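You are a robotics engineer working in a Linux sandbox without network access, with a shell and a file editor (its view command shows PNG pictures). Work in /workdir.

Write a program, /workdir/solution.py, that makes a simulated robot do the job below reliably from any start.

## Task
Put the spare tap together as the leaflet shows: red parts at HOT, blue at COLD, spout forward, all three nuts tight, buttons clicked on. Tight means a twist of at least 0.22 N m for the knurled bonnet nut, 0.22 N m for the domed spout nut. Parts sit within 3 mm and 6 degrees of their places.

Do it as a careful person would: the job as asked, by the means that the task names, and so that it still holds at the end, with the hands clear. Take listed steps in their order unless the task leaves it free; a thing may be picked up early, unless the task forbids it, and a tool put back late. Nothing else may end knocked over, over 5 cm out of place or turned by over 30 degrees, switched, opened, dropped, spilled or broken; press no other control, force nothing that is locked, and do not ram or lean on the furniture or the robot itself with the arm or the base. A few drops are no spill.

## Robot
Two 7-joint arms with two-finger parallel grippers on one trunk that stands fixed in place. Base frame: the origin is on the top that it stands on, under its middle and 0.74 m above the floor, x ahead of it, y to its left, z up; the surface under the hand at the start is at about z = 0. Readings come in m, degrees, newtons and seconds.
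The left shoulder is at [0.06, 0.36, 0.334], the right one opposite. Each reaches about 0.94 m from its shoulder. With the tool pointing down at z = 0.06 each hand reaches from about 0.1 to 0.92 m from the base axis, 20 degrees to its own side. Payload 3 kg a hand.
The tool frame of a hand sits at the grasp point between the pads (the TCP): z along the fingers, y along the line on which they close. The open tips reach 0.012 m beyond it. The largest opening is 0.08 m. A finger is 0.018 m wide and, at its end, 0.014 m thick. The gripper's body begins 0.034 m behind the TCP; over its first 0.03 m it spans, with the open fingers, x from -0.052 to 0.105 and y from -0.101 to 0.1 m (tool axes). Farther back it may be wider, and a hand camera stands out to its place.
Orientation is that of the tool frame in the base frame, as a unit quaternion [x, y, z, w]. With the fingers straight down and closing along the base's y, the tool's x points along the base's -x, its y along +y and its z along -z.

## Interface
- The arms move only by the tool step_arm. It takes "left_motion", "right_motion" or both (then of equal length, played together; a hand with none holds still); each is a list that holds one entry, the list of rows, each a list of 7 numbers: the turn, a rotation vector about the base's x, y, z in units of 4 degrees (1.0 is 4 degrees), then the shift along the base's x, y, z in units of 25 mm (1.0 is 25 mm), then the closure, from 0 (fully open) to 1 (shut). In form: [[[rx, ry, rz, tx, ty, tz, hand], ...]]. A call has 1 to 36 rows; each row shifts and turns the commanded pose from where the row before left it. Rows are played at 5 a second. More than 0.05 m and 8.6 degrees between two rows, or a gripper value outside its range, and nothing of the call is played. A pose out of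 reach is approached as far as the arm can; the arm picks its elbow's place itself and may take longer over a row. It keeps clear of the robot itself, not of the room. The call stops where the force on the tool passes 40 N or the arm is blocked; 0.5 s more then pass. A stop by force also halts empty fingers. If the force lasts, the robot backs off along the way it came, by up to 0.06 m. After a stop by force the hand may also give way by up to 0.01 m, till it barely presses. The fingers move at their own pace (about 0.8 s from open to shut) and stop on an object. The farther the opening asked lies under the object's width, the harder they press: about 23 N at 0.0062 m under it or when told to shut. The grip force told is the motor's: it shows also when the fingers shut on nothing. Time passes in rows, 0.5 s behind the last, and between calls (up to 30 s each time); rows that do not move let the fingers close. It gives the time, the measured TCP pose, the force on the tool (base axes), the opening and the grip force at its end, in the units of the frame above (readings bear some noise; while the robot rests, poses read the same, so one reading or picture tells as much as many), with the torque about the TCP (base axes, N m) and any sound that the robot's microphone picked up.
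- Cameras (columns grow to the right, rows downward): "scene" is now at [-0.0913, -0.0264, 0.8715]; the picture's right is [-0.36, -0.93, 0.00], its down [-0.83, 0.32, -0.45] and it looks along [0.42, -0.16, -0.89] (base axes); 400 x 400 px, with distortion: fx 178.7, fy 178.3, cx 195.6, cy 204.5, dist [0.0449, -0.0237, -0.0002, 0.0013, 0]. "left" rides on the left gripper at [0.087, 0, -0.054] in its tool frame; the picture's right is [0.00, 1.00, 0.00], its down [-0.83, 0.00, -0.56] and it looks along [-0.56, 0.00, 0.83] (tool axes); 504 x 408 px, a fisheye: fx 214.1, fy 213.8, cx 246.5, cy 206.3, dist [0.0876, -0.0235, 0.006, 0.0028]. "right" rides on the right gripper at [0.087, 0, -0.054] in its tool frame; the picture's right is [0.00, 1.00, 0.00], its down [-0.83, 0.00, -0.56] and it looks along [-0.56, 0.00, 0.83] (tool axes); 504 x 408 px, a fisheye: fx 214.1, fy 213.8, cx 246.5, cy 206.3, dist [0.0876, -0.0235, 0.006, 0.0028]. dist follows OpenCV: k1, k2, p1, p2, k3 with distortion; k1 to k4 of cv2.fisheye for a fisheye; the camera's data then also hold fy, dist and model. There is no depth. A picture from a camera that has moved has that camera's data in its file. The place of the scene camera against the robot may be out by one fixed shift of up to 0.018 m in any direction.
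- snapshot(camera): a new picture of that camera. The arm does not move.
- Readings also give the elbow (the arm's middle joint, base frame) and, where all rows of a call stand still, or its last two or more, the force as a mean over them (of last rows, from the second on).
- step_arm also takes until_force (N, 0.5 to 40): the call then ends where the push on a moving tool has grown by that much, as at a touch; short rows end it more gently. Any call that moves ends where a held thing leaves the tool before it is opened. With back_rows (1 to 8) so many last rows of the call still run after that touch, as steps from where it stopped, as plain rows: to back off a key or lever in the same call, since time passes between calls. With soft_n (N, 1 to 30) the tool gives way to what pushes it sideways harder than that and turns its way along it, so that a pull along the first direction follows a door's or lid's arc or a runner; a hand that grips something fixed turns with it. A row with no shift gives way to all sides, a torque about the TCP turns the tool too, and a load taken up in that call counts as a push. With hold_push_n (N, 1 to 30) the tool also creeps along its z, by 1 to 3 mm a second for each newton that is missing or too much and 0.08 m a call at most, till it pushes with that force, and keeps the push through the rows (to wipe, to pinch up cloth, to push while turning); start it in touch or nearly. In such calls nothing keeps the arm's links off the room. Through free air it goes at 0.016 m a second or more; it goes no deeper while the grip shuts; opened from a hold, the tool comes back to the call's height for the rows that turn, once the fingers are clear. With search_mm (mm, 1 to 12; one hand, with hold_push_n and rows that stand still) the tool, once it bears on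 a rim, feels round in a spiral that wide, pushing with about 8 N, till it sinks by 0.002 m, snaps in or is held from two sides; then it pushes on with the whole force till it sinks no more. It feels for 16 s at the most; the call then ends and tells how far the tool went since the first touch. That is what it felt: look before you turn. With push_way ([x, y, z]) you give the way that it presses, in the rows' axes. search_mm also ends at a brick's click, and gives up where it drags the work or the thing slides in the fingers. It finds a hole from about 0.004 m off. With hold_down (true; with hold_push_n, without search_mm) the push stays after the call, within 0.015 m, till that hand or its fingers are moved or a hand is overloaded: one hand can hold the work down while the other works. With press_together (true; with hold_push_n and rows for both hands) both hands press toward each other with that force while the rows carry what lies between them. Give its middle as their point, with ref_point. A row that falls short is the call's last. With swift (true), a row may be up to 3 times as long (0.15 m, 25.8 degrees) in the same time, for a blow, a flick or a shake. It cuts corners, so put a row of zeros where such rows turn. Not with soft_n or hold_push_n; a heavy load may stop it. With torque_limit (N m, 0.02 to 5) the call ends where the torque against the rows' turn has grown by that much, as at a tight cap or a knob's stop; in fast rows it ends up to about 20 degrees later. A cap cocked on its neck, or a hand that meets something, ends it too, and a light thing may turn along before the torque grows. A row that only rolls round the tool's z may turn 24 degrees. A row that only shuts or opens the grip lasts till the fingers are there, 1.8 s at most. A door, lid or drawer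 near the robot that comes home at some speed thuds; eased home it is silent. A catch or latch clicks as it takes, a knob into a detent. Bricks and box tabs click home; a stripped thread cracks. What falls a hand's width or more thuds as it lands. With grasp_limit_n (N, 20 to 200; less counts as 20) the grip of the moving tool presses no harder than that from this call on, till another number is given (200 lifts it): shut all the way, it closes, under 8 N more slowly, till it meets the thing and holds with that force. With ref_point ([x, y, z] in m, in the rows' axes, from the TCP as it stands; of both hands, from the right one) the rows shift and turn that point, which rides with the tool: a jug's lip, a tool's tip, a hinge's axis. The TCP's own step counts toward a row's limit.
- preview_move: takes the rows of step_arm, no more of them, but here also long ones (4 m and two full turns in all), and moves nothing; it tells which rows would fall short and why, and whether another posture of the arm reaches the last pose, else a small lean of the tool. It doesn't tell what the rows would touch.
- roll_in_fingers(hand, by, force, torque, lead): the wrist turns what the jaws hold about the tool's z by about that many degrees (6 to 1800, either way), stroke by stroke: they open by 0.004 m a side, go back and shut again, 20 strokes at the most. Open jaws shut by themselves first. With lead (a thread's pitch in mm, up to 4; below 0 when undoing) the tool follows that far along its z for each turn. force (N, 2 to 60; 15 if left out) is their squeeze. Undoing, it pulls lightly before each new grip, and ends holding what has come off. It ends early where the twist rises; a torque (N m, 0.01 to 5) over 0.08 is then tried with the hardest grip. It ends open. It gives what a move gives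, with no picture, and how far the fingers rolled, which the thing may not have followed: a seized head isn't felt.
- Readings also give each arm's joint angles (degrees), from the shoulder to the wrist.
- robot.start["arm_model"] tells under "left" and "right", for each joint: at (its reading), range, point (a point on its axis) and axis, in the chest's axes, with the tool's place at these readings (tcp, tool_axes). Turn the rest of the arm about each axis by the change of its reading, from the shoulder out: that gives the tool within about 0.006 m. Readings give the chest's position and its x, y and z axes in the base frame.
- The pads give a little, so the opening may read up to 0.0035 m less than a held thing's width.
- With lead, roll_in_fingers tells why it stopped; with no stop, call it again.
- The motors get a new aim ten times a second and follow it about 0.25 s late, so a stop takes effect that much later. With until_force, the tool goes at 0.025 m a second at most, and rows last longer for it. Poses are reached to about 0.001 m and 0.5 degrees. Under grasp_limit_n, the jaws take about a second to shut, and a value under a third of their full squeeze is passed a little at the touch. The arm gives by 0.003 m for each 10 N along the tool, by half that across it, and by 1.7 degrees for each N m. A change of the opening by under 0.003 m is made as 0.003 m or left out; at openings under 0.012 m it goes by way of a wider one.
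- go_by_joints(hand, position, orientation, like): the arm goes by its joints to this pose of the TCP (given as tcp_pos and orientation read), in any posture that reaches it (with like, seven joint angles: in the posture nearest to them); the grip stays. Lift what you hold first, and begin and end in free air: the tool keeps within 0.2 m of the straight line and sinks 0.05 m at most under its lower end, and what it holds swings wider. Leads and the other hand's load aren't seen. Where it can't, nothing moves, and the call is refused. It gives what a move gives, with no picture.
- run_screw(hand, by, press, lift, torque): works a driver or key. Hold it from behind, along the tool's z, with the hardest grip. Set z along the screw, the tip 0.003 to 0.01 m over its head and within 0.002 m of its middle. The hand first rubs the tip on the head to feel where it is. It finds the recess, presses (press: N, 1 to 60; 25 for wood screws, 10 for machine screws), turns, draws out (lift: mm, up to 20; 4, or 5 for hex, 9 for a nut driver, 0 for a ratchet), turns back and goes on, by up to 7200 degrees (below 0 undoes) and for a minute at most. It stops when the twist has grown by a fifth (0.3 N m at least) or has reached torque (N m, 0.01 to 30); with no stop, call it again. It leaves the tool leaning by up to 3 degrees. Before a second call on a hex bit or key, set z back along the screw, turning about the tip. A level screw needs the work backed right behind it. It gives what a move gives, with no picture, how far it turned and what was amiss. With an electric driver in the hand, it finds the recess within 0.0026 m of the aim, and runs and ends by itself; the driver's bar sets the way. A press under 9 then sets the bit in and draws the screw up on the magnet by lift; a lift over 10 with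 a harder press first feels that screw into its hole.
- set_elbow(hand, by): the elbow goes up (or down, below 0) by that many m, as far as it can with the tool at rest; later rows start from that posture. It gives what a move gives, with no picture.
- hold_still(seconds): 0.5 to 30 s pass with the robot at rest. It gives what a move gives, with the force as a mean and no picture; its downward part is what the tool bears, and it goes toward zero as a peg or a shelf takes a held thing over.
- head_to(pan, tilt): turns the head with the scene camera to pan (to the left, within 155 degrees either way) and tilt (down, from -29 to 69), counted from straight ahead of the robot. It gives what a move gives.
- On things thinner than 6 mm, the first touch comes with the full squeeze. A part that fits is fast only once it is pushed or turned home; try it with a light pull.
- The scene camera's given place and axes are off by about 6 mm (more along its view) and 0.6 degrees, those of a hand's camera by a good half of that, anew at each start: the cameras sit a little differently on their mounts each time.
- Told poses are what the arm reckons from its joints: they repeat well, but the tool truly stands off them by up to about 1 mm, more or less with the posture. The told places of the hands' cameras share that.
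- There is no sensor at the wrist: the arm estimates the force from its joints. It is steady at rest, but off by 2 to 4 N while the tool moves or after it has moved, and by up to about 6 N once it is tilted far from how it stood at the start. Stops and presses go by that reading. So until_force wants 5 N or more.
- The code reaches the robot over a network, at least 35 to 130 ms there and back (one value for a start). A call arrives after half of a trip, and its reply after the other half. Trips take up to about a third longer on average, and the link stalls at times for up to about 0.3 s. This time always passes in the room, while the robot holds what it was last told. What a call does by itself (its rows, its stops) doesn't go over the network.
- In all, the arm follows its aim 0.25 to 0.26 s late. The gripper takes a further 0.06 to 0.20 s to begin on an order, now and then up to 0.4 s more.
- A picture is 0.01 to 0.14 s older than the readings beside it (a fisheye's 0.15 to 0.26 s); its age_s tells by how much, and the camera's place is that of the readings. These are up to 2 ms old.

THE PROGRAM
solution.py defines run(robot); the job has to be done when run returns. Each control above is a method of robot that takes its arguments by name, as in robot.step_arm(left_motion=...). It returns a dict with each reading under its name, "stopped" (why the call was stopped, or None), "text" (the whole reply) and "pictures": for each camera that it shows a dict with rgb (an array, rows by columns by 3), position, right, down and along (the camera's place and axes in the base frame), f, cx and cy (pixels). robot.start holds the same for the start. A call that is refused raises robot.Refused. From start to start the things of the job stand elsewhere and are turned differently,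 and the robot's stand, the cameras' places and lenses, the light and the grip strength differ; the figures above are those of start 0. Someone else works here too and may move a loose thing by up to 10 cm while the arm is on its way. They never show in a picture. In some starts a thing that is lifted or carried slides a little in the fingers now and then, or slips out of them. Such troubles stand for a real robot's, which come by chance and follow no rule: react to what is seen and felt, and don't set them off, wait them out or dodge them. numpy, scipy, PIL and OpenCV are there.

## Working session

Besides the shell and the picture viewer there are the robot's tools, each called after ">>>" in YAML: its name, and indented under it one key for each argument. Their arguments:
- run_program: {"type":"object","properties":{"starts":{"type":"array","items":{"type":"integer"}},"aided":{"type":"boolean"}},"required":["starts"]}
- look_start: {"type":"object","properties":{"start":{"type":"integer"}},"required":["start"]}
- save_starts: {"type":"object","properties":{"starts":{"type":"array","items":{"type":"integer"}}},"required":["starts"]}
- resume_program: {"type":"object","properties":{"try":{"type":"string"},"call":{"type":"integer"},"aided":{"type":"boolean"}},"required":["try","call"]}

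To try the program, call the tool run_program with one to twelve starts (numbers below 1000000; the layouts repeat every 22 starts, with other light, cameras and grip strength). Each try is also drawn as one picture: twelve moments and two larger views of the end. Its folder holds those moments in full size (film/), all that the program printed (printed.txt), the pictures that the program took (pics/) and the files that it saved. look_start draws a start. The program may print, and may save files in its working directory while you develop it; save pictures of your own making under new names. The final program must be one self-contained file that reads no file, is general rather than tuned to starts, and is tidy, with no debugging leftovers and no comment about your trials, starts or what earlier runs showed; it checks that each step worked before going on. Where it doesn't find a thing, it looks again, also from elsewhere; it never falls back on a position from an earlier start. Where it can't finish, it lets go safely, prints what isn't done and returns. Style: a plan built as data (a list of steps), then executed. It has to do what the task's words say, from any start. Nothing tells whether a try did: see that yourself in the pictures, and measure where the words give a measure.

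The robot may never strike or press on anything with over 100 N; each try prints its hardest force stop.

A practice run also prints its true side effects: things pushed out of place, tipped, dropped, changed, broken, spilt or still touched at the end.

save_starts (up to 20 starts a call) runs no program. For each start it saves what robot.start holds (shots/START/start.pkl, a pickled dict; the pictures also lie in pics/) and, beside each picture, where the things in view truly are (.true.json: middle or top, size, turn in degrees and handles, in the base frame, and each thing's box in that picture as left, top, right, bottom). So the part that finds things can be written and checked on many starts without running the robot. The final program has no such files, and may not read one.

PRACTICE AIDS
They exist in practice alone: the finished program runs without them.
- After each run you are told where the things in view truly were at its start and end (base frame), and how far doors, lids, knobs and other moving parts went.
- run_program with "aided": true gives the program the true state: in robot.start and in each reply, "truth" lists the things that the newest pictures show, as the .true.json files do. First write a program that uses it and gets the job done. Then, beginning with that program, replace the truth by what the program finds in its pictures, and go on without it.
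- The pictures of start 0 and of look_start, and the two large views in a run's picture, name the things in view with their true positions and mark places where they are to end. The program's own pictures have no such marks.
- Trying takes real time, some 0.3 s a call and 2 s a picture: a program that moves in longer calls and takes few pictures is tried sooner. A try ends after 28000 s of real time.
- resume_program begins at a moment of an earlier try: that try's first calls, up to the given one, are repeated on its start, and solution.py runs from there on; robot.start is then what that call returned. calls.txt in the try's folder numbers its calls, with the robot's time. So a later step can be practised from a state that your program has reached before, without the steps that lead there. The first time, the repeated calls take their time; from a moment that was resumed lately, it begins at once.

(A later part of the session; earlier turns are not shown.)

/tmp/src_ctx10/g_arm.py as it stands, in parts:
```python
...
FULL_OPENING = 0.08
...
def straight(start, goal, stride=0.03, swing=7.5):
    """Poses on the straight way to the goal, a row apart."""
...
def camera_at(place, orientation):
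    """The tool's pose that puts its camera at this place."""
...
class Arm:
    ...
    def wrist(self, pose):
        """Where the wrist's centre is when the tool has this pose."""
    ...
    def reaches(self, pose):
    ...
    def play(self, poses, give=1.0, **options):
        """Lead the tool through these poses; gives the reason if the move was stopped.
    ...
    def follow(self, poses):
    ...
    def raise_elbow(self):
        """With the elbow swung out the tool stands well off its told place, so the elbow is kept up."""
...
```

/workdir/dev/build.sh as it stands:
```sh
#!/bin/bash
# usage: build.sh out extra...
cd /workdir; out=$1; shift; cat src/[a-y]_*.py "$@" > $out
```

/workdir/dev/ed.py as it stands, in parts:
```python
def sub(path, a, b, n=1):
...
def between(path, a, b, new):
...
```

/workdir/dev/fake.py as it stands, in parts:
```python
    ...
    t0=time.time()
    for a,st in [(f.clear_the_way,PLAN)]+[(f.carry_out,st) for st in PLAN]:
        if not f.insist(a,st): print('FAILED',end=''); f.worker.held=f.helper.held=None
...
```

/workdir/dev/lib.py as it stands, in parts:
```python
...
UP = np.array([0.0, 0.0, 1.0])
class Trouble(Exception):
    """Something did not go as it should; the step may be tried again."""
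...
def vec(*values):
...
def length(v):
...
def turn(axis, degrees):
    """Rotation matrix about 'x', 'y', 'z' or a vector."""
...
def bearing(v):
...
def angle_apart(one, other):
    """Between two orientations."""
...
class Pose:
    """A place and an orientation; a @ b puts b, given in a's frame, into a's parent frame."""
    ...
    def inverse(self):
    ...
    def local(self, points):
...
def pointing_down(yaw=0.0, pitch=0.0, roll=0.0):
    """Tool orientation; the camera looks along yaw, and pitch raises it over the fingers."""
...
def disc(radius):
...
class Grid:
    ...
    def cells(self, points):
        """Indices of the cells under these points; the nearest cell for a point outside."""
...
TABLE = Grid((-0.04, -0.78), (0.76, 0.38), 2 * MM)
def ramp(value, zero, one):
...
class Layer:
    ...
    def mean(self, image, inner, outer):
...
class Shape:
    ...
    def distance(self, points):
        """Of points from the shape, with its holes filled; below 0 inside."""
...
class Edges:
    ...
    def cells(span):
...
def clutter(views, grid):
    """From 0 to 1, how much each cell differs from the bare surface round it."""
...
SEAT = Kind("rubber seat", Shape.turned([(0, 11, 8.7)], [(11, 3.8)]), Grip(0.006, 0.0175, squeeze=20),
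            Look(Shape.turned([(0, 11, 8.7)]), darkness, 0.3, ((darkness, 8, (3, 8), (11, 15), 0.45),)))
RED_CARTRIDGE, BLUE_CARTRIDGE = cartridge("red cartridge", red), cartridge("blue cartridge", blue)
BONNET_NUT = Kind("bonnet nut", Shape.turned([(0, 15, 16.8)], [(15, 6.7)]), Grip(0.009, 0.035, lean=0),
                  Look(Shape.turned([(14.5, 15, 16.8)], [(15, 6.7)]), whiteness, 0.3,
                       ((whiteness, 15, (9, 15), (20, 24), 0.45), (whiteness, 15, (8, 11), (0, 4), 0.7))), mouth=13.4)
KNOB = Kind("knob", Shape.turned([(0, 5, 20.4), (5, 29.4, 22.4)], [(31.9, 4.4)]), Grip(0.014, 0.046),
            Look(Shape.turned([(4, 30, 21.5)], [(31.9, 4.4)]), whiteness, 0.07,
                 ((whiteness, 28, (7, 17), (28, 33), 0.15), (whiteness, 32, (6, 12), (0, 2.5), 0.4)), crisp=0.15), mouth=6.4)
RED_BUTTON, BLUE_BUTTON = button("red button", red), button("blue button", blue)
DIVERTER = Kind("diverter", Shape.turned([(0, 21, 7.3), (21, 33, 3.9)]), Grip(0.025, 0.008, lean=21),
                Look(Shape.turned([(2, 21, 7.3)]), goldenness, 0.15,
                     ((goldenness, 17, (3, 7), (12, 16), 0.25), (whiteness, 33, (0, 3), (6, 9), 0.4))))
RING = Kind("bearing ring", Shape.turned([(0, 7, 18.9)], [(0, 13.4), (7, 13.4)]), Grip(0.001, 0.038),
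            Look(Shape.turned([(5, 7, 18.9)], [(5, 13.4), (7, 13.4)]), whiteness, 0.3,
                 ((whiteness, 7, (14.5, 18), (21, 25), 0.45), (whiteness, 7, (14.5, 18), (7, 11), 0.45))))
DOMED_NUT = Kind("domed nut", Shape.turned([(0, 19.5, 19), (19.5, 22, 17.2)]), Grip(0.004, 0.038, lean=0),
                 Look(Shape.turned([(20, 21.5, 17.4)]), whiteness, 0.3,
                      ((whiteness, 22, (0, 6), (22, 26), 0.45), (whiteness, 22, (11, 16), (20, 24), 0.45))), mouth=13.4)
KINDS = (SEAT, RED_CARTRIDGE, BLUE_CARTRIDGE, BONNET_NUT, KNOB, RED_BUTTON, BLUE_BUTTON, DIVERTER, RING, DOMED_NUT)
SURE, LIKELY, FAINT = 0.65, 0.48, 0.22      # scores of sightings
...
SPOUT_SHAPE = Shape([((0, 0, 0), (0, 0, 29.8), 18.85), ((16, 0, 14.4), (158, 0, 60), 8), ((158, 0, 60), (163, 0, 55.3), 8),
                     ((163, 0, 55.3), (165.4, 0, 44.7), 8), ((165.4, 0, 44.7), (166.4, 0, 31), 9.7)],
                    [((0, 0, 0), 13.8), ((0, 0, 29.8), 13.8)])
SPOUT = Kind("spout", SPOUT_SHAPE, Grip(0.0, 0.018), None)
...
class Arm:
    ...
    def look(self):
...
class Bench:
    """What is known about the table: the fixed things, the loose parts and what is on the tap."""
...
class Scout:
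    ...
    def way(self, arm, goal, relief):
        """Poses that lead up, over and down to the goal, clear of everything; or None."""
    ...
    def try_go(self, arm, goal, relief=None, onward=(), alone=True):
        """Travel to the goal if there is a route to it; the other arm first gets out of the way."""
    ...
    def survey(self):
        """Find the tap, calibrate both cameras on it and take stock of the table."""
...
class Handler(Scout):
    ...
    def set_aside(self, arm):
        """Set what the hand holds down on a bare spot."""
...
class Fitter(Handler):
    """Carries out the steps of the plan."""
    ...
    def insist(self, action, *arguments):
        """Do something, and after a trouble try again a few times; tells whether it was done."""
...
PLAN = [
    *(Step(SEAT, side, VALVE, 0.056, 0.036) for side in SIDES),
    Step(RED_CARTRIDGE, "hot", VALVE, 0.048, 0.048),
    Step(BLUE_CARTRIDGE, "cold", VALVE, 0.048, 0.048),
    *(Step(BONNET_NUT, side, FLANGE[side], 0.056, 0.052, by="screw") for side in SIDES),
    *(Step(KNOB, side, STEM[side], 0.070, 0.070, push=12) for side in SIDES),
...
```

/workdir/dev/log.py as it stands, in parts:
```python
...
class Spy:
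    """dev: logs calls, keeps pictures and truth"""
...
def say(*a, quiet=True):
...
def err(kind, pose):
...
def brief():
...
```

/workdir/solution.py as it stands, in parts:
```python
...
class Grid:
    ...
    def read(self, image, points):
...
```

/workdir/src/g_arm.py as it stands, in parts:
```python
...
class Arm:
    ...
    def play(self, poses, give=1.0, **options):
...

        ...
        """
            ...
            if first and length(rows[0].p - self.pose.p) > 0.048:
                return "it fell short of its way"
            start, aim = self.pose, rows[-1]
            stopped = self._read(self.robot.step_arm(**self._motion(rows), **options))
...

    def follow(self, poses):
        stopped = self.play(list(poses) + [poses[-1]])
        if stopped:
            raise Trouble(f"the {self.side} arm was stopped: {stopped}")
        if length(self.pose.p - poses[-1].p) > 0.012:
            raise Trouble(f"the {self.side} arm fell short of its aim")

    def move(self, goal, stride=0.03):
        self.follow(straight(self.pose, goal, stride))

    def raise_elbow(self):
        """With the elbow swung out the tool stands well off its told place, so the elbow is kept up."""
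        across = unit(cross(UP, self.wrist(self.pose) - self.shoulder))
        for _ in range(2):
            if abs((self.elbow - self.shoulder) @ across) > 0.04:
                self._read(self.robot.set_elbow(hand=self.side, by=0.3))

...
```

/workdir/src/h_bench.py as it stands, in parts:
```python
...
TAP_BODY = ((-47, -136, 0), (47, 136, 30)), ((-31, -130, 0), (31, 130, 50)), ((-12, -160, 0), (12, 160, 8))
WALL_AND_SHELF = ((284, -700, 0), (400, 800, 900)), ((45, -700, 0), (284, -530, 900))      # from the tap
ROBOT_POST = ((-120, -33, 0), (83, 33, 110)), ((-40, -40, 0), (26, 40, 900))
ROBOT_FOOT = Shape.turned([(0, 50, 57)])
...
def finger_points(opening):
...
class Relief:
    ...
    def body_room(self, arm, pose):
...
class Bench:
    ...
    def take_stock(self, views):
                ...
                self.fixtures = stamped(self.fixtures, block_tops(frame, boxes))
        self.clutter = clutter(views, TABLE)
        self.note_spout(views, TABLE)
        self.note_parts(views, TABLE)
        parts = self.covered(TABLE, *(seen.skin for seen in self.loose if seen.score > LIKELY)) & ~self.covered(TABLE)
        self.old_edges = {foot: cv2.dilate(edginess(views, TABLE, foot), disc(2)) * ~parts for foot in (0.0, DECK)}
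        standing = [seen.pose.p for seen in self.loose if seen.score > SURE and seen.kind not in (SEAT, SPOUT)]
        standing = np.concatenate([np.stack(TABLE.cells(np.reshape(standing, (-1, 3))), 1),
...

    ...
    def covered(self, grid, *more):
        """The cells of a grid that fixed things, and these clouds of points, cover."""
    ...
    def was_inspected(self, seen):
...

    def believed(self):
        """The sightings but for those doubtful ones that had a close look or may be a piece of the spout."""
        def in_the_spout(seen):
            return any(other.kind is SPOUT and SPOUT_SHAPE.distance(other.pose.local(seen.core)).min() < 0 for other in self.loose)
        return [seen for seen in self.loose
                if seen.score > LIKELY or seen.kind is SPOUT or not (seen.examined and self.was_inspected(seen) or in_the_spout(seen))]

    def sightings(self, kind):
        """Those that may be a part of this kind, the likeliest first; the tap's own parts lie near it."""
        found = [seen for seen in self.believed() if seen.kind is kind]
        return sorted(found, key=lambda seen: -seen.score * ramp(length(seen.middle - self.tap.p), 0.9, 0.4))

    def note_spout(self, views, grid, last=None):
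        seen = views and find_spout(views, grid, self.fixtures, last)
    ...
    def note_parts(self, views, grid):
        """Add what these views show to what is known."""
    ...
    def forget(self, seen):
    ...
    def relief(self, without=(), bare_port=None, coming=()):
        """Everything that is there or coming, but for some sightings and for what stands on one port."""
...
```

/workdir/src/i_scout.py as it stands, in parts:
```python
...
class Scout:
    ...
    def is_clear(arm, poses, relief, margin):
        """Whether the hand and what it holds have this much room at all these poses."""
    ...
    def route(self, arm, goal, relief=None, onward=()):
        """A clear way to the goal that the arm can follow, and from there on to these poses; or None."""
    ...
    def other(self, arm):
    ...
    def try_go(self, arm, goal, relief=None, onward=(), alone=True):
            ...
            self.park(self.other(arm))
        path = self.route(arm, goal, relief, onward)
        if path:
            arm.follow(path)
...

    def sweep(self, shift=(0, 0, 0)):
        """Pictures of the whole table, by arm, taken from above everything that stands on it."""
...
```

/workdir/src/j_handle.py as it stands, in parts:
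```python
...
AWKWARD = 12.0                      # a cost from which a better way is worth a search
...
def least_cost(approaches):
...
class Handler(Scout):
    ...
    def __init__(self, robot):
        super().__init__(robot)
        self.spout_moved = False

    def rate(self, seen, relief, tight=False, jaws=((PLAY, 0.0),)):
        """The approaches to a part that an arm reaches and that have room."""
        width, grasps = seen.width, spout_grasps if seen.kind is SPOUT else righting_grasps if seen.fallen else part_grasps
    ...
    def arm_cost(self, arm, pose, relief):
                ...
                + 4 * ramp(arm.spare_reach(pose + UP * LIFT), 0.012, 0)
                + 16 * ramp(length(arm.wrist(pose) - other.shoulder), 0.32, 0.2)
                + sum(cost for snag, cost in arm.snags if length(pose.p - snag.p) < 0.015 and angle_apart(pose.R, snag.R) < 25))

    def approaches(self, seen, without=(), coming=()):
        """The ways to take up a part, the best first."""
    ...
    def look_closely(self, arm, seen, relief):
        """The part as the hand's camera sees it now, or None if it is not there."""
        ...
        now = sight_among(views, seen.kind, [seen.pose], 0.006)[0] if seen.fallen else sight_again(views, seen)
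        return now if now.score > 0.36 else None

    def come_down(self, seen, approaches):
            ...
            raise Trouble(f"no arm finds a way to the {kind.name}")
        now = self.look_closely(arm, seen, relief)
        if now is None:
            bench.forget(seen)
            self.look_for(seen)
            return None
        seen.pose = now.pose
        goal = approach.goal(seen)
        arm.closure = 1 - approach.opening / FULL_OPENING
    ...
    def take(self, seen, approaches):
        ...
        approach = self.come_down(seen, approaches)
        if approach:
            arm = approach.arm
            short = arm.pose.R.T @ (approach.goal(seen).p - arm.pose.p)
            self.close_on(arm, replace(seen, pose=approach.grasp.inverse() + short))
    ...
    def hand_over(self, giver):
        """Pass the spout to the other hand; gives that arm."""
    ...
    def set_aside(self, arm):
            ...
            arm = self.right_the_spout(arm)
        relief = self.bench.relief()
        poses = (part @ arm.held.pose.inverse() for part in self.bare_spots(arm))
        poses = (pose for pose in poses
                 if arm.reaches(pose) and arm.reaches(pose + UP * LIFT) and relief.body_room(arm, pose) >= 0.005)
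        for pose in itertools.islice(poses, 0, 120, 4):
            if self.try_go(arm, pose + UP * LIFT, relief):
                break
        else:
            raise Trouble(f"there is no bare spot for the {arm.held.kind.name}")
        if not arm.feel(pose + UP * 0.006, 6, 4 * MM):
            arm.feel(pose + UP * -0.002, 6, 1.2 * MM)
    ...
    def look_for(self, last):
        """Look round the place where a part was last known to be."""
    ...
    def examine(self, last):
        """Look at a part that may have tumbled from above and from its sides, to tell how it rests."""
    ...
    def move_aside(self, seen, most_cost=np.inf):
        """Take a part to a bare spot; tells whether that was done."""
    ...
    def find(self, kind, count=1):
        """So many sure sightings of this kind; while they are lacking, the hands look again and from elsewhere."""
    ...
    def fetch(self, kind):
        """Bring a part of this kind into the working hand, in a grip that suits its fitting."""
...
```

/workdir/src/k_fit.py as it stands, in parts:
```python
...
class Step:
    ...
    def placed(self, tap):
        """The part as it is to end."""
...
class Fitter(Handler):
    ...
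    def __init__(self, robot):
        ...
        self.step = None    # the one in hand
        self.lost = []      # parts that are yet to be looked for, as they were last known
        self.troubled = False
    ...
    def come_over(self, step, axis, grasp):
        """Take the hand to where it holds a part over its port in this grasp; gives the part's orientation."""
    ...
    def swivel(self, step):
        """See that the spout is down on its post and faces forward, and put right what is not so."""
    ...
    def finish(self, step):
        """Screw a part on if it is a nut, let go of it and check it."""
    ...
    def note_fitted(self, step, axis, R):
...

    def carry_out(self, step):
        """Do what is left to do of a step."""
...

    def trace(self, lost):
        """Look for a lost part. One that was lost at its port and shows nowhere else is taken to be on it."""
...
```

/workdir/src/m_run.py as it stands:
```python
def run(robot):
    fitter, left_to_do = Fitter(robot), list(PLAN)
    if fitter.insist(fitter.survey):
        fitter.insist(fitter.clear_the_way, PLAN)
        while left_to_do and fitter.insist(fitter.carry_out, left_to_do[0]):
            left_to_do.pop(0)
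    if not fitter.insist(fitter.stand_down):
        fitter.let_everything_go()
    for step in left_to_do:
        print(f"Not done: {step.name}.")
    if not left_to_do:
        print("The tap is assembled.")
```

```bash
cd /workdir; cp -r src /tmp/src_ctx11a; PYTHONPATH=dev python - <<'P'
from ed import *
# arms
sub('src/g_arm.py','''                return "it fell short of its way"
''','''                break
''')
between('src/g_arm.py','    def follow(self, poses):','    def raise_elbow(self):','''    def follow(self, poses):
        """Move through free air; tells whether the tool got to the last of these poses."""
        stopped = self.play(list(poses) + [poses[-1]])
        if stopped:
            raise Trouble(f"the {self.side} arm was stopped: {stopped}")
        return length(self.pose.p - poses[-1].p) < 0.012

    def move(self, goal, stride=0.03):
        if not self.follow(straight(self.pose, goal, stride)):
            raise Trouble(f"the {self.side} arm fell short of its aim")

    def snag_cost(self, pose):
        return sum(cost for snag, cost in self.snags if length(pose.p - snag.p) < 0.015 and angle_apart(pose.R, snag.R) < 25)

''')
sub('src/j_handle.py','''                + 16 * ramp(length(arm.wrist(pose) - other.shoulder), 0.32, 0.2)
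                + sum(cost for snag, cost in arm.snags if length(pose.p - snag.p) < 0.015 and angle_apart(pose.R, snag.R) < 25))''',
'''                + 16 * ramp(length(arm.wrist(pose) - other.shoulder), 0.32, 0.2) + arm.snag_cost(pose))''')
# bench
sub('src/h_bench.py','''WALL_AND_SHELF = ((284, -700, 0), (400, 800, 900)), ((45, -700, 0), (284, -530, 900))      # from the tap
''','''# From the tap: the wall, the shelf on its right and the next job on its left.
SURROUNDINGS = ((284, -700, 0), (400, 800, 900)), ((45, -700, 0), (284, -530, 900)), ((-220, 620, 0), (284, 800, 130))
''')
sub('src/h_bench.py','WALL_AND_SHELF','SURROUNDINGS')
sub('src/h_bench.py','''        self.clutter = clutter(views, TABLE)
        self.note_spout(views, TABLE)
        self.note_parts(views, TABLE)
        parts = self.covered(TABLE, *(seen.skin for seen in self.loose if seen.score > LIKELY)) & ~self.covered(TABLE)
''','''        self.note_spout(views, TABLE)
        self.note_parts(views, TABLE)
        parts = self.covered(TABLE, *(seen.skin for seen in self.loose if seen.score > LIKELY)) & ~self.covered(TABLE)
        self.clutter = clutter(views, TABLE) * (cv2.dilate(cv2.morphologyEx(np.uint8(parts), cv2.MORPH_CLOSE, disc(8)), disc(2)) == 0)
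''')
between('src/h_bench.py','    def believed(self):','    def note_spout(','''    def believed(self):
        """The sightings but for those doubtful ones that had a close look or may be a piece of the spout."""
        def in_the_spout(seen):
            return any(other.kind is SPOUT and SPOUT_SHAPE.distance(other.pose.local(seen.core)).min() < 0 for other in self.loose)
        return [seen for seen in self.loose if seen.score > SURE or seen.kind is SPOUT
                or not in_the_spout(seen) and (seen.score > LIKELY or not (seen.examined and self.was_inspected(seen)))]

    def sightings(self, kind):
        """Those that may be a part of this kind, the likeliest first; the tap's own parts lie near it."""
        found = [(seen.score * ramp(length(seen.middle - self.tap.p), 0.72, 0.42), seen) for seen in self.believed() if seen.kind is kind]
        return [seen for odds, seen in sorted(found, key=lambda pair: -pair[0]) if odds > 0.9 * FAINT]

''')
# scout
between('src/i_scout.py','        path = self.route(arm, goal, relief, onward)\n        if path:','    def sweep(','''        path = arm.snag_cost(goal) < np.inf and self.route(arm, goal, relief, onward)
        if path and arm.follow(path):
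            arm.raise_elbow()
            return True
        arm.snags += [(goal, np.inf)] * bool(path)
        return False

''')
sub('src/i_scout.py','''        relief = self.bench.relief()
        for arm in (self.worker, self.helper):
            if arm.held:
                continue
            arm.closure = 0.0
            poses = [camera_at(place, pointing_down(yaw, pitch)) for yaw in range(0, 360, 30) for pitch in (10, 25, 40)]
            poses = [pose for pose in poses if arm.reaches(pose) and relief.body_room(arm, pose) >= 0.01]
''','''        relief = self.bench.relief()
        poses = [camera_at(place, pointing_down(yaw, pitch)) for yaw in range(0, 360, 30) for pitch in (10, 25, 40)]
        harmless = [pose for pose in poses
                    if pose.p[2] > 0.07 or self.bench.clutter[TABLE.cells(pose @ finger_points(FULL_OPENING))].mean() < 0.1]
        for arm in (self.worker, self.helper):
            if arm.held:
                continue
            arm.closure = 0.0
            poses = [pose for pose in harmless if arm.reaches(pose) and self.is_clear(arm, [pose], relief, 0.01)]
''')
# handler
sub('src/j_handle.py','''        self.spout_moved = False

    def rate(''','''        self.spout_moved = False
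        self.missed = []        # places where a close look did not show the part

    def rate(''')
sub('src/j_handle.py','''        now = self.look_closely(arm, seen, relief)
        if now is None:
            bench.forget(seen)
            self.look_for(seen)
            return None
        seen.pose = now.pose
''','''        if now := self.look_closely(arm, seen, relief):
            seen.pose = now.pose
        elif all(length(place - seen.middle) > 0.006 for place in self.missed):
            self.missed.append(seen.middle)
            bench.forget(seen)
            self.look_for(seen)
            return None
''')
sub('src/j_handle.py','return now if now.score > 0.36 else None','return now if now.score > (FAINT if seen.fallen else 0.36) else None')
sub('src/j_handle.py','''        else:
            raise Trouble(f"there is no bare spot for the {arm.held.kind.name}")''','''        else:
            kind = arm.held.kind
            if kind is SPOUT:
                self.hand_over(arm)
            raise Trouble(f"the {arm.side} hand finds no bare spot for the {kind.name}")''')
sub('src/j_handle.py','''        if approach:
            self.bench.clutter[TABLE.cells(seen.skin)] = 1
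''','''        if approach:
            self.bench.clutter[TABLE.cells(seen.skin)] = 1
''')
# fitter
between('src/k_fit.py','    def carry_out(self, step):','    def trace(self, lost):','''    def find_all(self, plan):
        """See where the parts of all steps are."""
        self.assembled = [step.placed(self.bench.tap) for step in plan if step.by != "swivel"]
        for kind in (SPOUT, *KINDS):
            self.find(kind, sum(seen.kind is kind for seen in self.assembled))

    def clear_the_way(self):
        """Move aside the parts that the hand could hardly take up once the steps before theirs are done."""
        bench, coming = self.bench, self.assembled[len(self.axes):]
        bench.upset &= {seen.kind for seen in coming}
        bench.loose = [seen for seen in bench.loose if seen.examined or seen.kind in bench.upset]
        for kind in (SPOUT, *KINDS):
            turns = [index for index, seen in enumerate(coming) if seen.kind is kind]
            for _ in range(3 * len(turns)):
                seen = next((seen for seen in bench.sightings(kind)[:len(turns)] if seen not in self.judged), None)
                if seen is None or turns == [0]:
                    break
                self.judged.append(seen)
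                later = least_cost(self.approaches(seen, coming=coming[:turns[-1]]))
                if later > AWKWARD and not seen.examined:
                    self.examine(seen)
                elif later > AWKWARD:
                    self.move_aside(seen, min(later - 4, 2 * AWKWARD))

    def carry_out(self, step):
        """Do what is left to do of a step."""
        self.step = step
        if step.by == "swivel":
            return self.swivel(step)
        if step not in self.axes:
            self.clear_the_way()
            self.fetch(step.kind)
            axis = step.placed(self.bench.tap).pose.p * (1, 1, 0)
            R = self.come_over(step, axis, self.worker.held.pose.inverse())
            self.note_fitted(step, (self.lower_spout if step.kind is SPOUT else self.lower)(step, axis, R), R)
        self.finish(step)

''')
sub('src/k_fit.py','''        self.lost = []      # parts''','''        self.judged = []    # sightings that are known to be out of the way of the steps to come
        self.lost = []      # parts''')
sub('src/m_run.py','fitter.clear_the_way, PLAN','fitter.find_all, PLAN')
P
grep -n "def clutter" -A14 src/*.py | cut -d- -f3- | head -20; grep -n "^TABLE" src/*.py; sed -n 80,90p dev/fake.py
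```

```text
src/c_tz_room.py:60:def clutter(views, grid):
    """From 0 to 1, how much each cell differs from the bare surface round it."""
    picture = np.dstack(fuse(views, grid, 0.006, lambda layer: np.moveaxis(layer.rgb, -1, 0), 3)).clip(0, 255)
    change = np.log(picture + 20) - np.log(cv2.medianBlur(picture.astype(np.uint8), 41) + 20.0)
    return ramp(np.abs(change).mean(-1) + np.ptp(change, axis=-1), 0.3, 0.5)


src/b_view.py:156:TABLE = Grid((-0.04, -0.78), (0.76, 0.38), 2 * MM)
        print(end='|')
    print(' %.0fs'%(time.time()-t0),flush=True)
```

```bash
cd /workdir; export OMP_NUM_THREADS=1 OPENBLAS_NUM_THREADS=1; PYTHONPATH=dev python - <<'P'
from ed import *
between('src/i_scout.py','        path = arm.snag_cost(goal) < np.inf and','    def sweep(','''        path = (goal is arm.parking or arm.snag_cost(goal) < np.inf) and self.route(arm, goal, relief, onward)
        if path:
            arm.snags.append((goal, 0 if arm.held else np.inf))
        if not (path and arm.follow(path)):
            return False
        arm.snags.pop()
        arm.raise_elbow()
        return True

''')
sub('dev/fake.py','[(f.clear_the_way,PLAN)]','[(f.find_all,PLAN)]')
P
cat > dev/x4.py <<'P'

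_sightings = Bench.sightings; TWINS = []
Bench.sightings = lambda s, kind: [x for x in _sightings(s, kind) if all(length((x.middle - p)[:2]) > .015 for p in TWINS)]
BLIND = [False]
_rwr = right_way_round
def right_way_round(views, seen, expected):
    if BLIND[0]:
        pose = seen.pose @ Pose(UP * seen.kind.height, turn("x", 180))
        return max([seen, replace(seen, pose=pose, fallen=True)], key=lambda way: way.pose.R[:, 2] @ expected)
    return _rwr(views, seen, expected)
def run(robot):
    global SPY
    SPY = Spy(robot); f = Fitter(SPY); f.survey(); arm = f.worker; rng = np.random.default_rng(int(f.bench.loose[0].pose.p[0] * 1e5))
    for kind in (SEAT, BONNET_NUT, KNOB, RING):
        two = f.bench.sightings(kind)[:2]
        if len(two) == 2 and two[1].score > LIKELY: TWINS.append(max(two, key=lambda x: least_cost(f.approaches(x))).middle)
    def report(kind):
        f.fetch(kind); arm.look(); say('  RESULT', err(kind, arm.pose @ arm.held.pose)); f.set_aside(arm)
    def drop(kind):
        f.fetch(kind); tap = f.bench.tap.p
        for _ in range(40):
            place = vec(tap[0] - rng.uniform(.05, .15), tap[1] + rng.uniform(.05, .33), rng.uniform(.11, .17))
            goal = Pose(place, turn('z', bearing(place - arm.shoulder) + rng.uniform(0, 90)) @ pointing_down(0, rng.uniform(0, 35), rng.uniform(-20, 20)))
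            if arm.reaches(goal) and f.try_go(arm, goal): break
        arm.closure = 1 - (arm.held.width + .006) / FULL_OPENING; arm.play([arm.pose] * 4); f.troubled = True; say('  DROP', arm.pose.p * 1000)
    def invert():
        seen = f.find(KNOB)[0]; seen.pose = seen.pose @ Pose(UP * KNOB.height, turn('x', 180)); seen.fallen = True; BLIND[0] = True
        f.fetch(KNOB)
        for k in range(2):
            arm.look(); f.set_aside(arm); f.bench.clutter[TABLE.cells(f.bench.loose[-1].skin)] = 1; f.examine(f.bench.loose[-1])
            if k < 1: f.fetch(KNOB)
        BLIND[0] = False; f.bench.loose[-1].examined = False
    for i, kind in enumerate((KNOB, BONNET_NUT, DOMED_NUT, RED_BUTTON, SEAT, RING, RED_CARTRIDGE, DIVERTER, KNOB)):
        SPY.step = i; say('STEP', i, kind.name)
        try:
            f.bench.upset = set(); f.bench.loose = [x for x in f.bench.loose if x.examined]
            if i == 0: invert()
            else: drop(kind)
            if not f.insist(report, kind): say('  FAILED')
        except Exception:
            say(brief()); BLIND[0] = False; f.troubled = True; f.insist(lambda: None)
P
dev/build.sh dev/lib.py; cd dev; (python fake.py 5 15 > /tmp/o1 2>&1 &  python fake.py 13 6 > /tmp/o2 2>&1; wait); cut -c1-700 /tmp/o1 /tmp/o2
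```

```text
START 5: |l ring 198 -262 L40 c14;|||||||||r button 313 -217 L0 c8;|||l spout 251 -433 L8 c23;||||| 24s
START 15: ||r seat 118 1 L22 c15;||||||||l button 263 -286 L30 c12;|||r spout 278 -335 L30 c14;||||| 37s
START 13: |r button 379 -285 L10 c12;|l seat 142 -268 L50 c21;|r cartridge 147 -220 L40 c10;||||||||||look;l spout 248 -321 L29 c20;||||| 31s
START 6: ||r seat 507 -80 L7 c15;|r cartridge 162 -214 L40 c9;||||r knob 602 122 L7 c8;||||r diverter 119 39 L40 c10;||r spout 330 -516 L21 c10;||||| 40s
```

```bash
cd /workdir; dev/build.sh solution.py dev/log.py dev/x4.py; python -c "import ast;ast.parse(open('solution.py').read())"
```

```text
(no output)
```

>>> run_program:
  starts: [44,52,53,58]
  aided: true

```text
start 44: the program ran to its end; ended at 3066 s after 2005 calls; force stops 0; side effects: none; picture: runs/049_start44/film.png
truly, at the start (base frame, m): rubber valve seat middle [0.482, -0.047, 0.006], turned -71.0 degrees; red cartridge middle [0.293, 0.118, 0.03], turned 88.0 degrees; acrylic knob middle [0.337, -0.109, 0.016], turned 72.0 degrees; rubber valve seat middle [0.202, -0.261, 0.006], turned -80.0 degrees; blue cartridge middle [0.215, -0.056, 0.03], turned -138.0 degrees; acrylic knob middle [0.472, 0.009, 0.016], turned -86.0 degrees; spray diverter middle [0.31, 0.028, 0.017], turned 42.0 degrees; nylon bearing ring middle [0.333, -0.32, 0.004], turned -1.0 degrees; nylon bearing ring middle [0.274, -0.253, 0.004], turned -93.0 degrees; swivel spout middle [0.271, -0.47, 0.026], turned 159.0 degrees; knurled bonnet nut middle [0.137, 0.041, 0.008], turned 160.0 degrees; red index button middle [0.346, -0.222, 0.005], turned -19.0 degrees; knurled bonnet nut middle [0.39, 0.072, 0.008], turned 140.0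 degrees; blue index button middle [0.285, -0.308, 0.005], turned -122.0 degrees; domed spout nut middle [0.508, 0.1, 0.013], turned -67.0 degrees; spout rest middle [0.324, -0.441, 0.023], turned -95.0 degrees
truly, at the end (base frame, m): red cartridge middle [0.264, 0.068, 0.03], turned -91.0 degrees; acrylic knob middle [0.33, -0.172, 0.016], turned 108.0 degrees; rubber valve seat middle [0.376, 0.164, 0.006], turned -44.0 degrees; blue cartridge middle [0.213, -0.056, 0.03], turned -140.0 degrees; acrylic knob middle [0.472, 0.009, 0.016], turned -86.0 degrees; spray diverter middle [0.312, 0.181, 0.017], turned -99.0 degrees; nylon bearing ring middle [0.363, -0.064, 0.004], turned 65.0 degrees; nylon bearing ring middle [0.272, -0.26, 0.004], turned -98.0 degrees; swivel spout middle [0.366, -0.625, 0.024], turned 92.0 degrees; knurled bonnet nut middle [0.137, 0.041, 0.008], turned 160.0 degrees; red index button middle [0.329, -0.029, 0.005], turned -96.0 degrees; knurled bonnet nut middle [0.376, 0.036, 0.008], turned 63.0 degrees; blue index button middle [0.285, -0.308, 0.005], turned -122.0 degrees; domed spout nut middle [0.425, 0.1, 0.013], turned -124.0 degrees; cartridge holder middle [0.242, -0.071, 0.007], turned -92.0 degrees; spout rest middle [0.324, -0.441, 0.023], turned -95.0 degrees
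Trouble: the right arm was stopped: stopped in row 5 (right hand): the held thing left the tool; the commanded pose is now the measured one.

start 52: the program ran to its end; ended at 10742 s after 6713 calls; force stops 0; side effects: none; picture: runs/049_start52/film.png
truly, at the start (base frame, m): rubber valve seat middle [0.501, -0.313, 0.006], turned 126.0 degrees; red cartridge middle [0.103, 0.109, 0.03], turned -172.0 degrees; acrylic knob middle [0.29, 0.224, 0.016], turned -84.0 degrees; rubber valve seat middle [0.196, -0.295, 0.006], turned -162.0 degrees; blue cartridge middle [0.218, 0.132, 0.03], turned 32.0 degrees; acrylic knob middle [0.551, 0.167, 0.016], turned 78.0 degrees; spray diverter middle [0.195, -0.136, 0.017], turned -71.0 degrees; nylon bearing ring middle [0.301, -0.179, 0.004], turned -119.0 degrees; nylon bearing ring middle [0.178, -0.074, 0.004], turned 88.0 degrees; swivel spout middle [0.346, -0.378, 0.025], turned -152.0 degrees; knurled bonnet nut middle [0.319, 0.015, 0.008], turned 4.0 degrees; red index button middle [0.265, -0.259, 0.005], turned -24.0 degrees; knurled bonnet nut middle [0.318, 0.131, 0.008], turned -89.0 degrees; blue index button middle [0.335, -0.253, 0.005], turned 29.0 degrees; domed spout nut middle [0.407, 0.073, 0.013], turned -124.0 degrees; tap leaflet middle [0.633, -0.103, 0.133], turned -90.0 degrees
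truly, at the end (base frame, m): red cartridge middle [0.313, -0.108, 0.03], turned 6.0 degrees; acrylic knob middle [0.263, -0.622, 0.023], turned 127.0 degrees; rubber valve seat middle [0.196, -0.295, 0.006], turned -162.0 degrees; blue cartridge middle [0.218, 0.132, 0.03], turned 32.0 degrees; acrylic knob middle [0.551, 0.167, 0.016], turned 78.0 degrees; spray diverter middle [0.313, 0.009, 0.013], turned -18.0 degrees; nylon bearing ring middle [0.424, -0.525, 0.004], turned -117.0 degrees; nylon bearing ring middle [0.307, -0.048, 0.004], turned -71.0 degrees; swivel spout middle [0.436, 0.156, 0.024], turned -150.0 degrees; knurled bonnet nut middle [0.328, 0.036, 0.008], turned 19.0 degrees; red index button middle [0.168, 0.005, 0.005], turned 9.0 degrees; knurled bonnet nut middle [0.318, 0.131, 0.008], turned -89.0 degrees; domed spout nut middle [0.392, 0.085, 0.013], turned -69.0 degrees; motor rotor middle [0.31, 0.807, 0.046], turned -90.0 degrees; can opener shell middle [0.31, 0.608, 0.054], turned -90.0 degrees; shaft holder middle [0.31, 0.855, 0.01], turned -90.0 degrees
Trouble: a knob is nowhere to be seen.
Trouble: the right arm fell short of its aim.
Trouble: a knob is nowhere to be seen.
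Trouble: the left arm fell short of its aim.
Trouble: the right arm finds no clear way back.
Trouble: the right arm fell short of its aim.
Trouble: a knob is nowhere to be seen.
Trouble: no arm finds a way to the rubber seat.
Trouble: no arm finds a way to the rubber seat.
Trouble: no arm finds a way to the rubber seat.
Trouble: no arm finds a way to the rubber seat.
Trouble: no arm finds a way to the rubber seat.
Trouble: no arm finds a way to the rubber seat.
Trouble: no arm finds a way to the rubber seat.
Trouble: the hand met something over the red cartridge.
Trouble: a diverter is nowhere to be seen.
Trouble: a diverter is nowhere to be seen.
Trouble: a diverter is nowhere to be seen.
Trouble: a diverter is nowhere to be seen.
Trouble: a diverter is nowhere to be seen.
Trouble: a diverter is nowhere to be seen.
Trouble: a diverter is nowhere to be seen.

start 53: the program ran to its end; ended at 2375 s after 1587 calls; force stops 0; side effects: none; picture: runs/049_start53/film.png
truly, at the start (base frame, m): rubber valve seat middle [0.449, 0.056, 0.006], turned 38.0 degrees; red cartridge middle [0.161, 0.018, 0.03], turned 41.0 degrees; acrylic knob middle [0.396, -0.023, 0.016], turned 72.0 degrees; rubber valve seat middle [0.309, -0.184, 0.006], turned -160.0 degrees; acrylic knob middle [0.332, 0.13, 0.016], turned -125.0 degrees; spray diverter middle [0.143, -0.192, 0.017], turned 47.0 degrees; nylon bearing ring middle [0.06, -0.11, 0.004], turned 87.0 degrees; nylon bearing ring middle [0.089, -0.207, 0.004], turned 7.0 degrees; swivel spout middle [0.316, -0.44, 0.052], turned -98.0 degrees; knurled bonnet nut middle [0.328, 0.011, 0.008], turned 122.0 degrees; red index button middle [0.237, -0.323, 0.005], turned -25.0 degrees; knurled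 bonnet nut middle [0.261, 0.035, 0.008], turned -155.0 degrees; blue index button middle [0.23, -0.284, 0.005], turned -95.0 degrees; domed spout nut middle [0.303, -0.072, 0.013], turned -150.0 degrees; spout rest middle [0.301, -0.457, 0.023], turned -115.0 degrees; tap leaflet middle [0.563, -0.219, 0.133], turned -90.0 degrees
truly, at the end (base frame, m): rubber valve seat middle [0.303, -0.167, 0.01], turned -173.0 degrees; red cartridge middle [0.198, 0.022, 0.01], turned -28.0 degrees; rubber valve seat middle [0.309, -0.184, 0.006], turned -160.0 degrees; blue cartridge middle [0.057, 0.066, 0.03], turned -18.0 degrees; acrylic knob middle [0.332, 0.13, 0.016], turned -125.0 degrees; spray diverter middle [0.143, -0.192, 0.017], turned 47.0 degrees; nylon bearing ring middle [0.06, -0.11, 0.004], turned 87.0 degrees; nylon bearing ring middle [0.28, -0.092, 0.004], turned 147.0 degrees; swivel spout middle [0.388, -0.647, 0.024], turned -150.0 degrees; knurled bonnet nut middle [0.045, -0.046, 0.017], turned -174.0 degrees; red index button middle [0.295, -0.027, 0.005], turned 10.0 degrees; knurled bonnet nut middle [0.262, 0.037, 0.008], turned -156.0 degrees; blue index button middle [0.23, -0.284, 0.005], turned -95.0 degrees; domed spout nut middle [0.375, -0.012, 0.013], turned -152.0 degrees; knurled thumb nut middle [0.19, 0.16, 0.005], turned -90.0 degrees; cartridge holder middle [0.2, -0.12, 0.007], turned -90.0 degrees
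Trouble: no arm finds a way to the bonnet nut.
Trouble: no arm finds a way to the bonnet nut.
Trouble: no arm finds a way to the bonnet nut.
Trouble: no arm finds a way to the bonnet nut.
Trouble: no arm finds a way to the bonnet nut.
Trouble: no arm finds a way to the bonnet nut.
Trouble: no arm finds a way to the bonnet nut.
Trouble: no arm finds a way to the rubber seat.
Trouble: no arm finds a way to the rubber seat.
Trouble: no arm finds a way to the rubber seat.
Trouble: no arm finds a way to the rubber seat.
Trouble: no arm finds a way to the rubber seat.
Trouble: no arm finds a way to the rubber seat.
Trouble: no arm finds a way to the rubber seat.
Trouble: the right arm finds no clear way back.
Trouble: the right arm fell short of its aim.
Trouble: the right arm fell short of its aim.
Trouble: the right arm fell short of its aim.
Trouble: the right arm fell short of its aim.
Trouble: the right arm fell short of its aim.
Trouble: the right arm fell short of its aim.
Trouble: the right arm fell short of its aim.
Trouble: the right arm fell short of its aim.
Trouble: the right arm fell short of its aim.
Trouble: the right arm fell short of its aim.
Trouble: the right arm fell short of its aim.
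Trouble: the right arm fell short of its aim.
Trouble: the right arm fell short of its aim.
Trouble: the right arm fell short of its aim.
Trouble: the right arm fell short of its aim.
Trouble: the right arm fell short of its aim.
Trouble: the right arm fell short of its aim.
Trouble: the right arm fell short of its aim.
Trouble: the right arm fell short of its aim.
Trouble: the right arm fell short of its aim.

start 58: the program ran to its end; ended at 805 s after 528 calls; force stops 0; side effects: none; picture: runs/049_start58/film.png
truly, at the start (base frame, m): rubber valve seat middle [0.623, -0.014, 0.006], turned -40.0 degrees; red cartridge middle [0.492, -0.211, 0.03], turned 74.0 degrees; acrylic knob middle [0.06, -0.171, 0.016], turned -80.0 degrees; rubber valve seat middle [0.255, -0.436, 0.006], turned 92.0 degrees; blue cartridge middle [0.329, -0.28, 0.03], turned 168.0 degrees; acrylic knob middle [0.437, -0.082, 0.016], turned -107.0 degrees; spray diverter middle [0.445, 0.024, 0.017], turned 23.0 degrees; nylon bearing ring middle [0.198, -0.342, 0.004], turned 49.0 degrees; nylon bearing ring middle [0.33, -0.201, 0.004], turned -53.0 degrees; swivel spout middle [0.318, -0.575, 0.033], turned -34.0 degrees; knurled bonnet nut middle [0.247, -0.041, 0.008], turned -95.0 degrees; red index button middle [0.351, -0.411, 0.005], turned -176.0 degrees; knurled bonnet nut middle [0.323, -0.026, 0.008], turned -100.0 degrees; blue index button middle [0.263, -0.33, 0.005], turned 152.0 degrees; domed spout nut middle [0.355, -0.123, 0.013], turned -168.0 degrees; micro switch block middle [0.435, 0.17, 0.012], turned -90.0 degrees
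truly, at the end (base frame, m): red cartridge middle [0.492, -0.211, 0.03], turned 74.0 degrees; acrylic knob middle [0.06, -0.171, 0.016], turned -80.0 degrees; rubber valve seat middle [0.255, -0.436, 0.006], turned 92.0 degrees; blue cartridge middle [0.329, -0.28, 0.03], turned 168.0 degrees; nylon bearing ring middle [0.196, -0.345, 0.004], turned 48.0 degrees; nylon bearing ring middle [0.33, -0.201, 0.004], turned -53.0 degrees; swivel spout middle [0.318, -0.575, 0.033], turned -34.0 degrees; knurled bonnet nut middle [0.247, -0.041, 0.008], turned -95.0 degrees; red index button middle [0.351, -0.411, 0.005], turned -176.0 degrees; knurled bonnet nut middle [0.246, -0.307, 0.017], turned -115.0 degrees; blue index button middle [0.253, -0.338, 0.005], turned 155.0 degrees; cartridge holder middle [0.25, -0.17, 0.007], turned -90.0 degrees; spout rest middle [0.371, -0.528, 0.023], turned -87.0 degrees; tap leaflet middle [0.629, -0.3, 0.133], turned -90.0 degrees
finds no clear way back.
Trouble: the left arm fell short of its aim.
Trouble: the left arm fell short of its aim.
Trouble: the left arm fell short of its aim.
Trouble: the left arm fell short of its aim.
Trouble: the left arm fell short of its aim.
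Trouble: the left arm fell short of its aim.
Trouble: the left arm fell short of its aim.
Trouble: the left arm fell short of its aim.
Trouble: the left arm fell short of its aim.
Trouble: the left arm fell short of its aim.
Trouble: the left arm fell short of its aim.
Trouble: the left arm fell short of its aim.
Trouble: the left arm fell short of its aim.
Trouble: the left arm fell short of its aim.
Trouble: the left arm fell short of its aim.
Trouble: the left arm fell short of its aim.
Trouble: the left arm fell short of its aim.
Trouble: the left arm fell short of its aim.
Trouble: the left arm fell short of its aim.
Trouble: the left arm fell short of its aim.
Trouble: the left arm fell short of its aim.
Trouble: the left arm fell short of its aim.
Trouble: the left arm fell short of its aim.
Trouble: the left arm fell short of its aim.
Trouble: the left arm fell short of its aim.
Trouble: the left arm fell short of its aim.
Trouble: the left arm fell short of its aim.
Trouble: the left arm fell short of its aim.
Trouble: the left arm fell short of its aim.
Trouble: the left arm fell short of its aim.
Trouble: the left arm fell short of its aim.
Trouble: the left arm fell short of its aim.
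Trouble: the left arm fell short of its aim.
Trouble: the left arm fell short of its aim.
Trouble: the left arm fell short of its aim.
Trouble: the left arm fell short of its aim.
Trouble: the left arm fell short of its aim.
Trouble: the left arm fell short of its aim.
Trouble: the left arm fell short of its aim.
Trouble: the left arm fell short of its aim.
Trouble: the left arm fell short of its aim.
Trouble: the left arm fell short of its aim.
Trouble: the left arm fell short of its aim.
Trouble: the left arm fell short of its aim.
Trouble: the left arm fell short of its aim.
Trouble: the left arm fell short of its aim.
Trouble: the left arm fell short of its aim.
Trouble: the left arm fell short of its aim.
Trouble: the left arm fell short of its aim.
Trouble: the left arm fell short of its aim.
Trouble: the left arm fell short of its aim.
Trouble: the left arm fell short of its aim.
Trouble: the left arm fell short of its aim.
Trouble: the left arm fell short of its aim.
Trouble: the left arm fell short of its aim.
```

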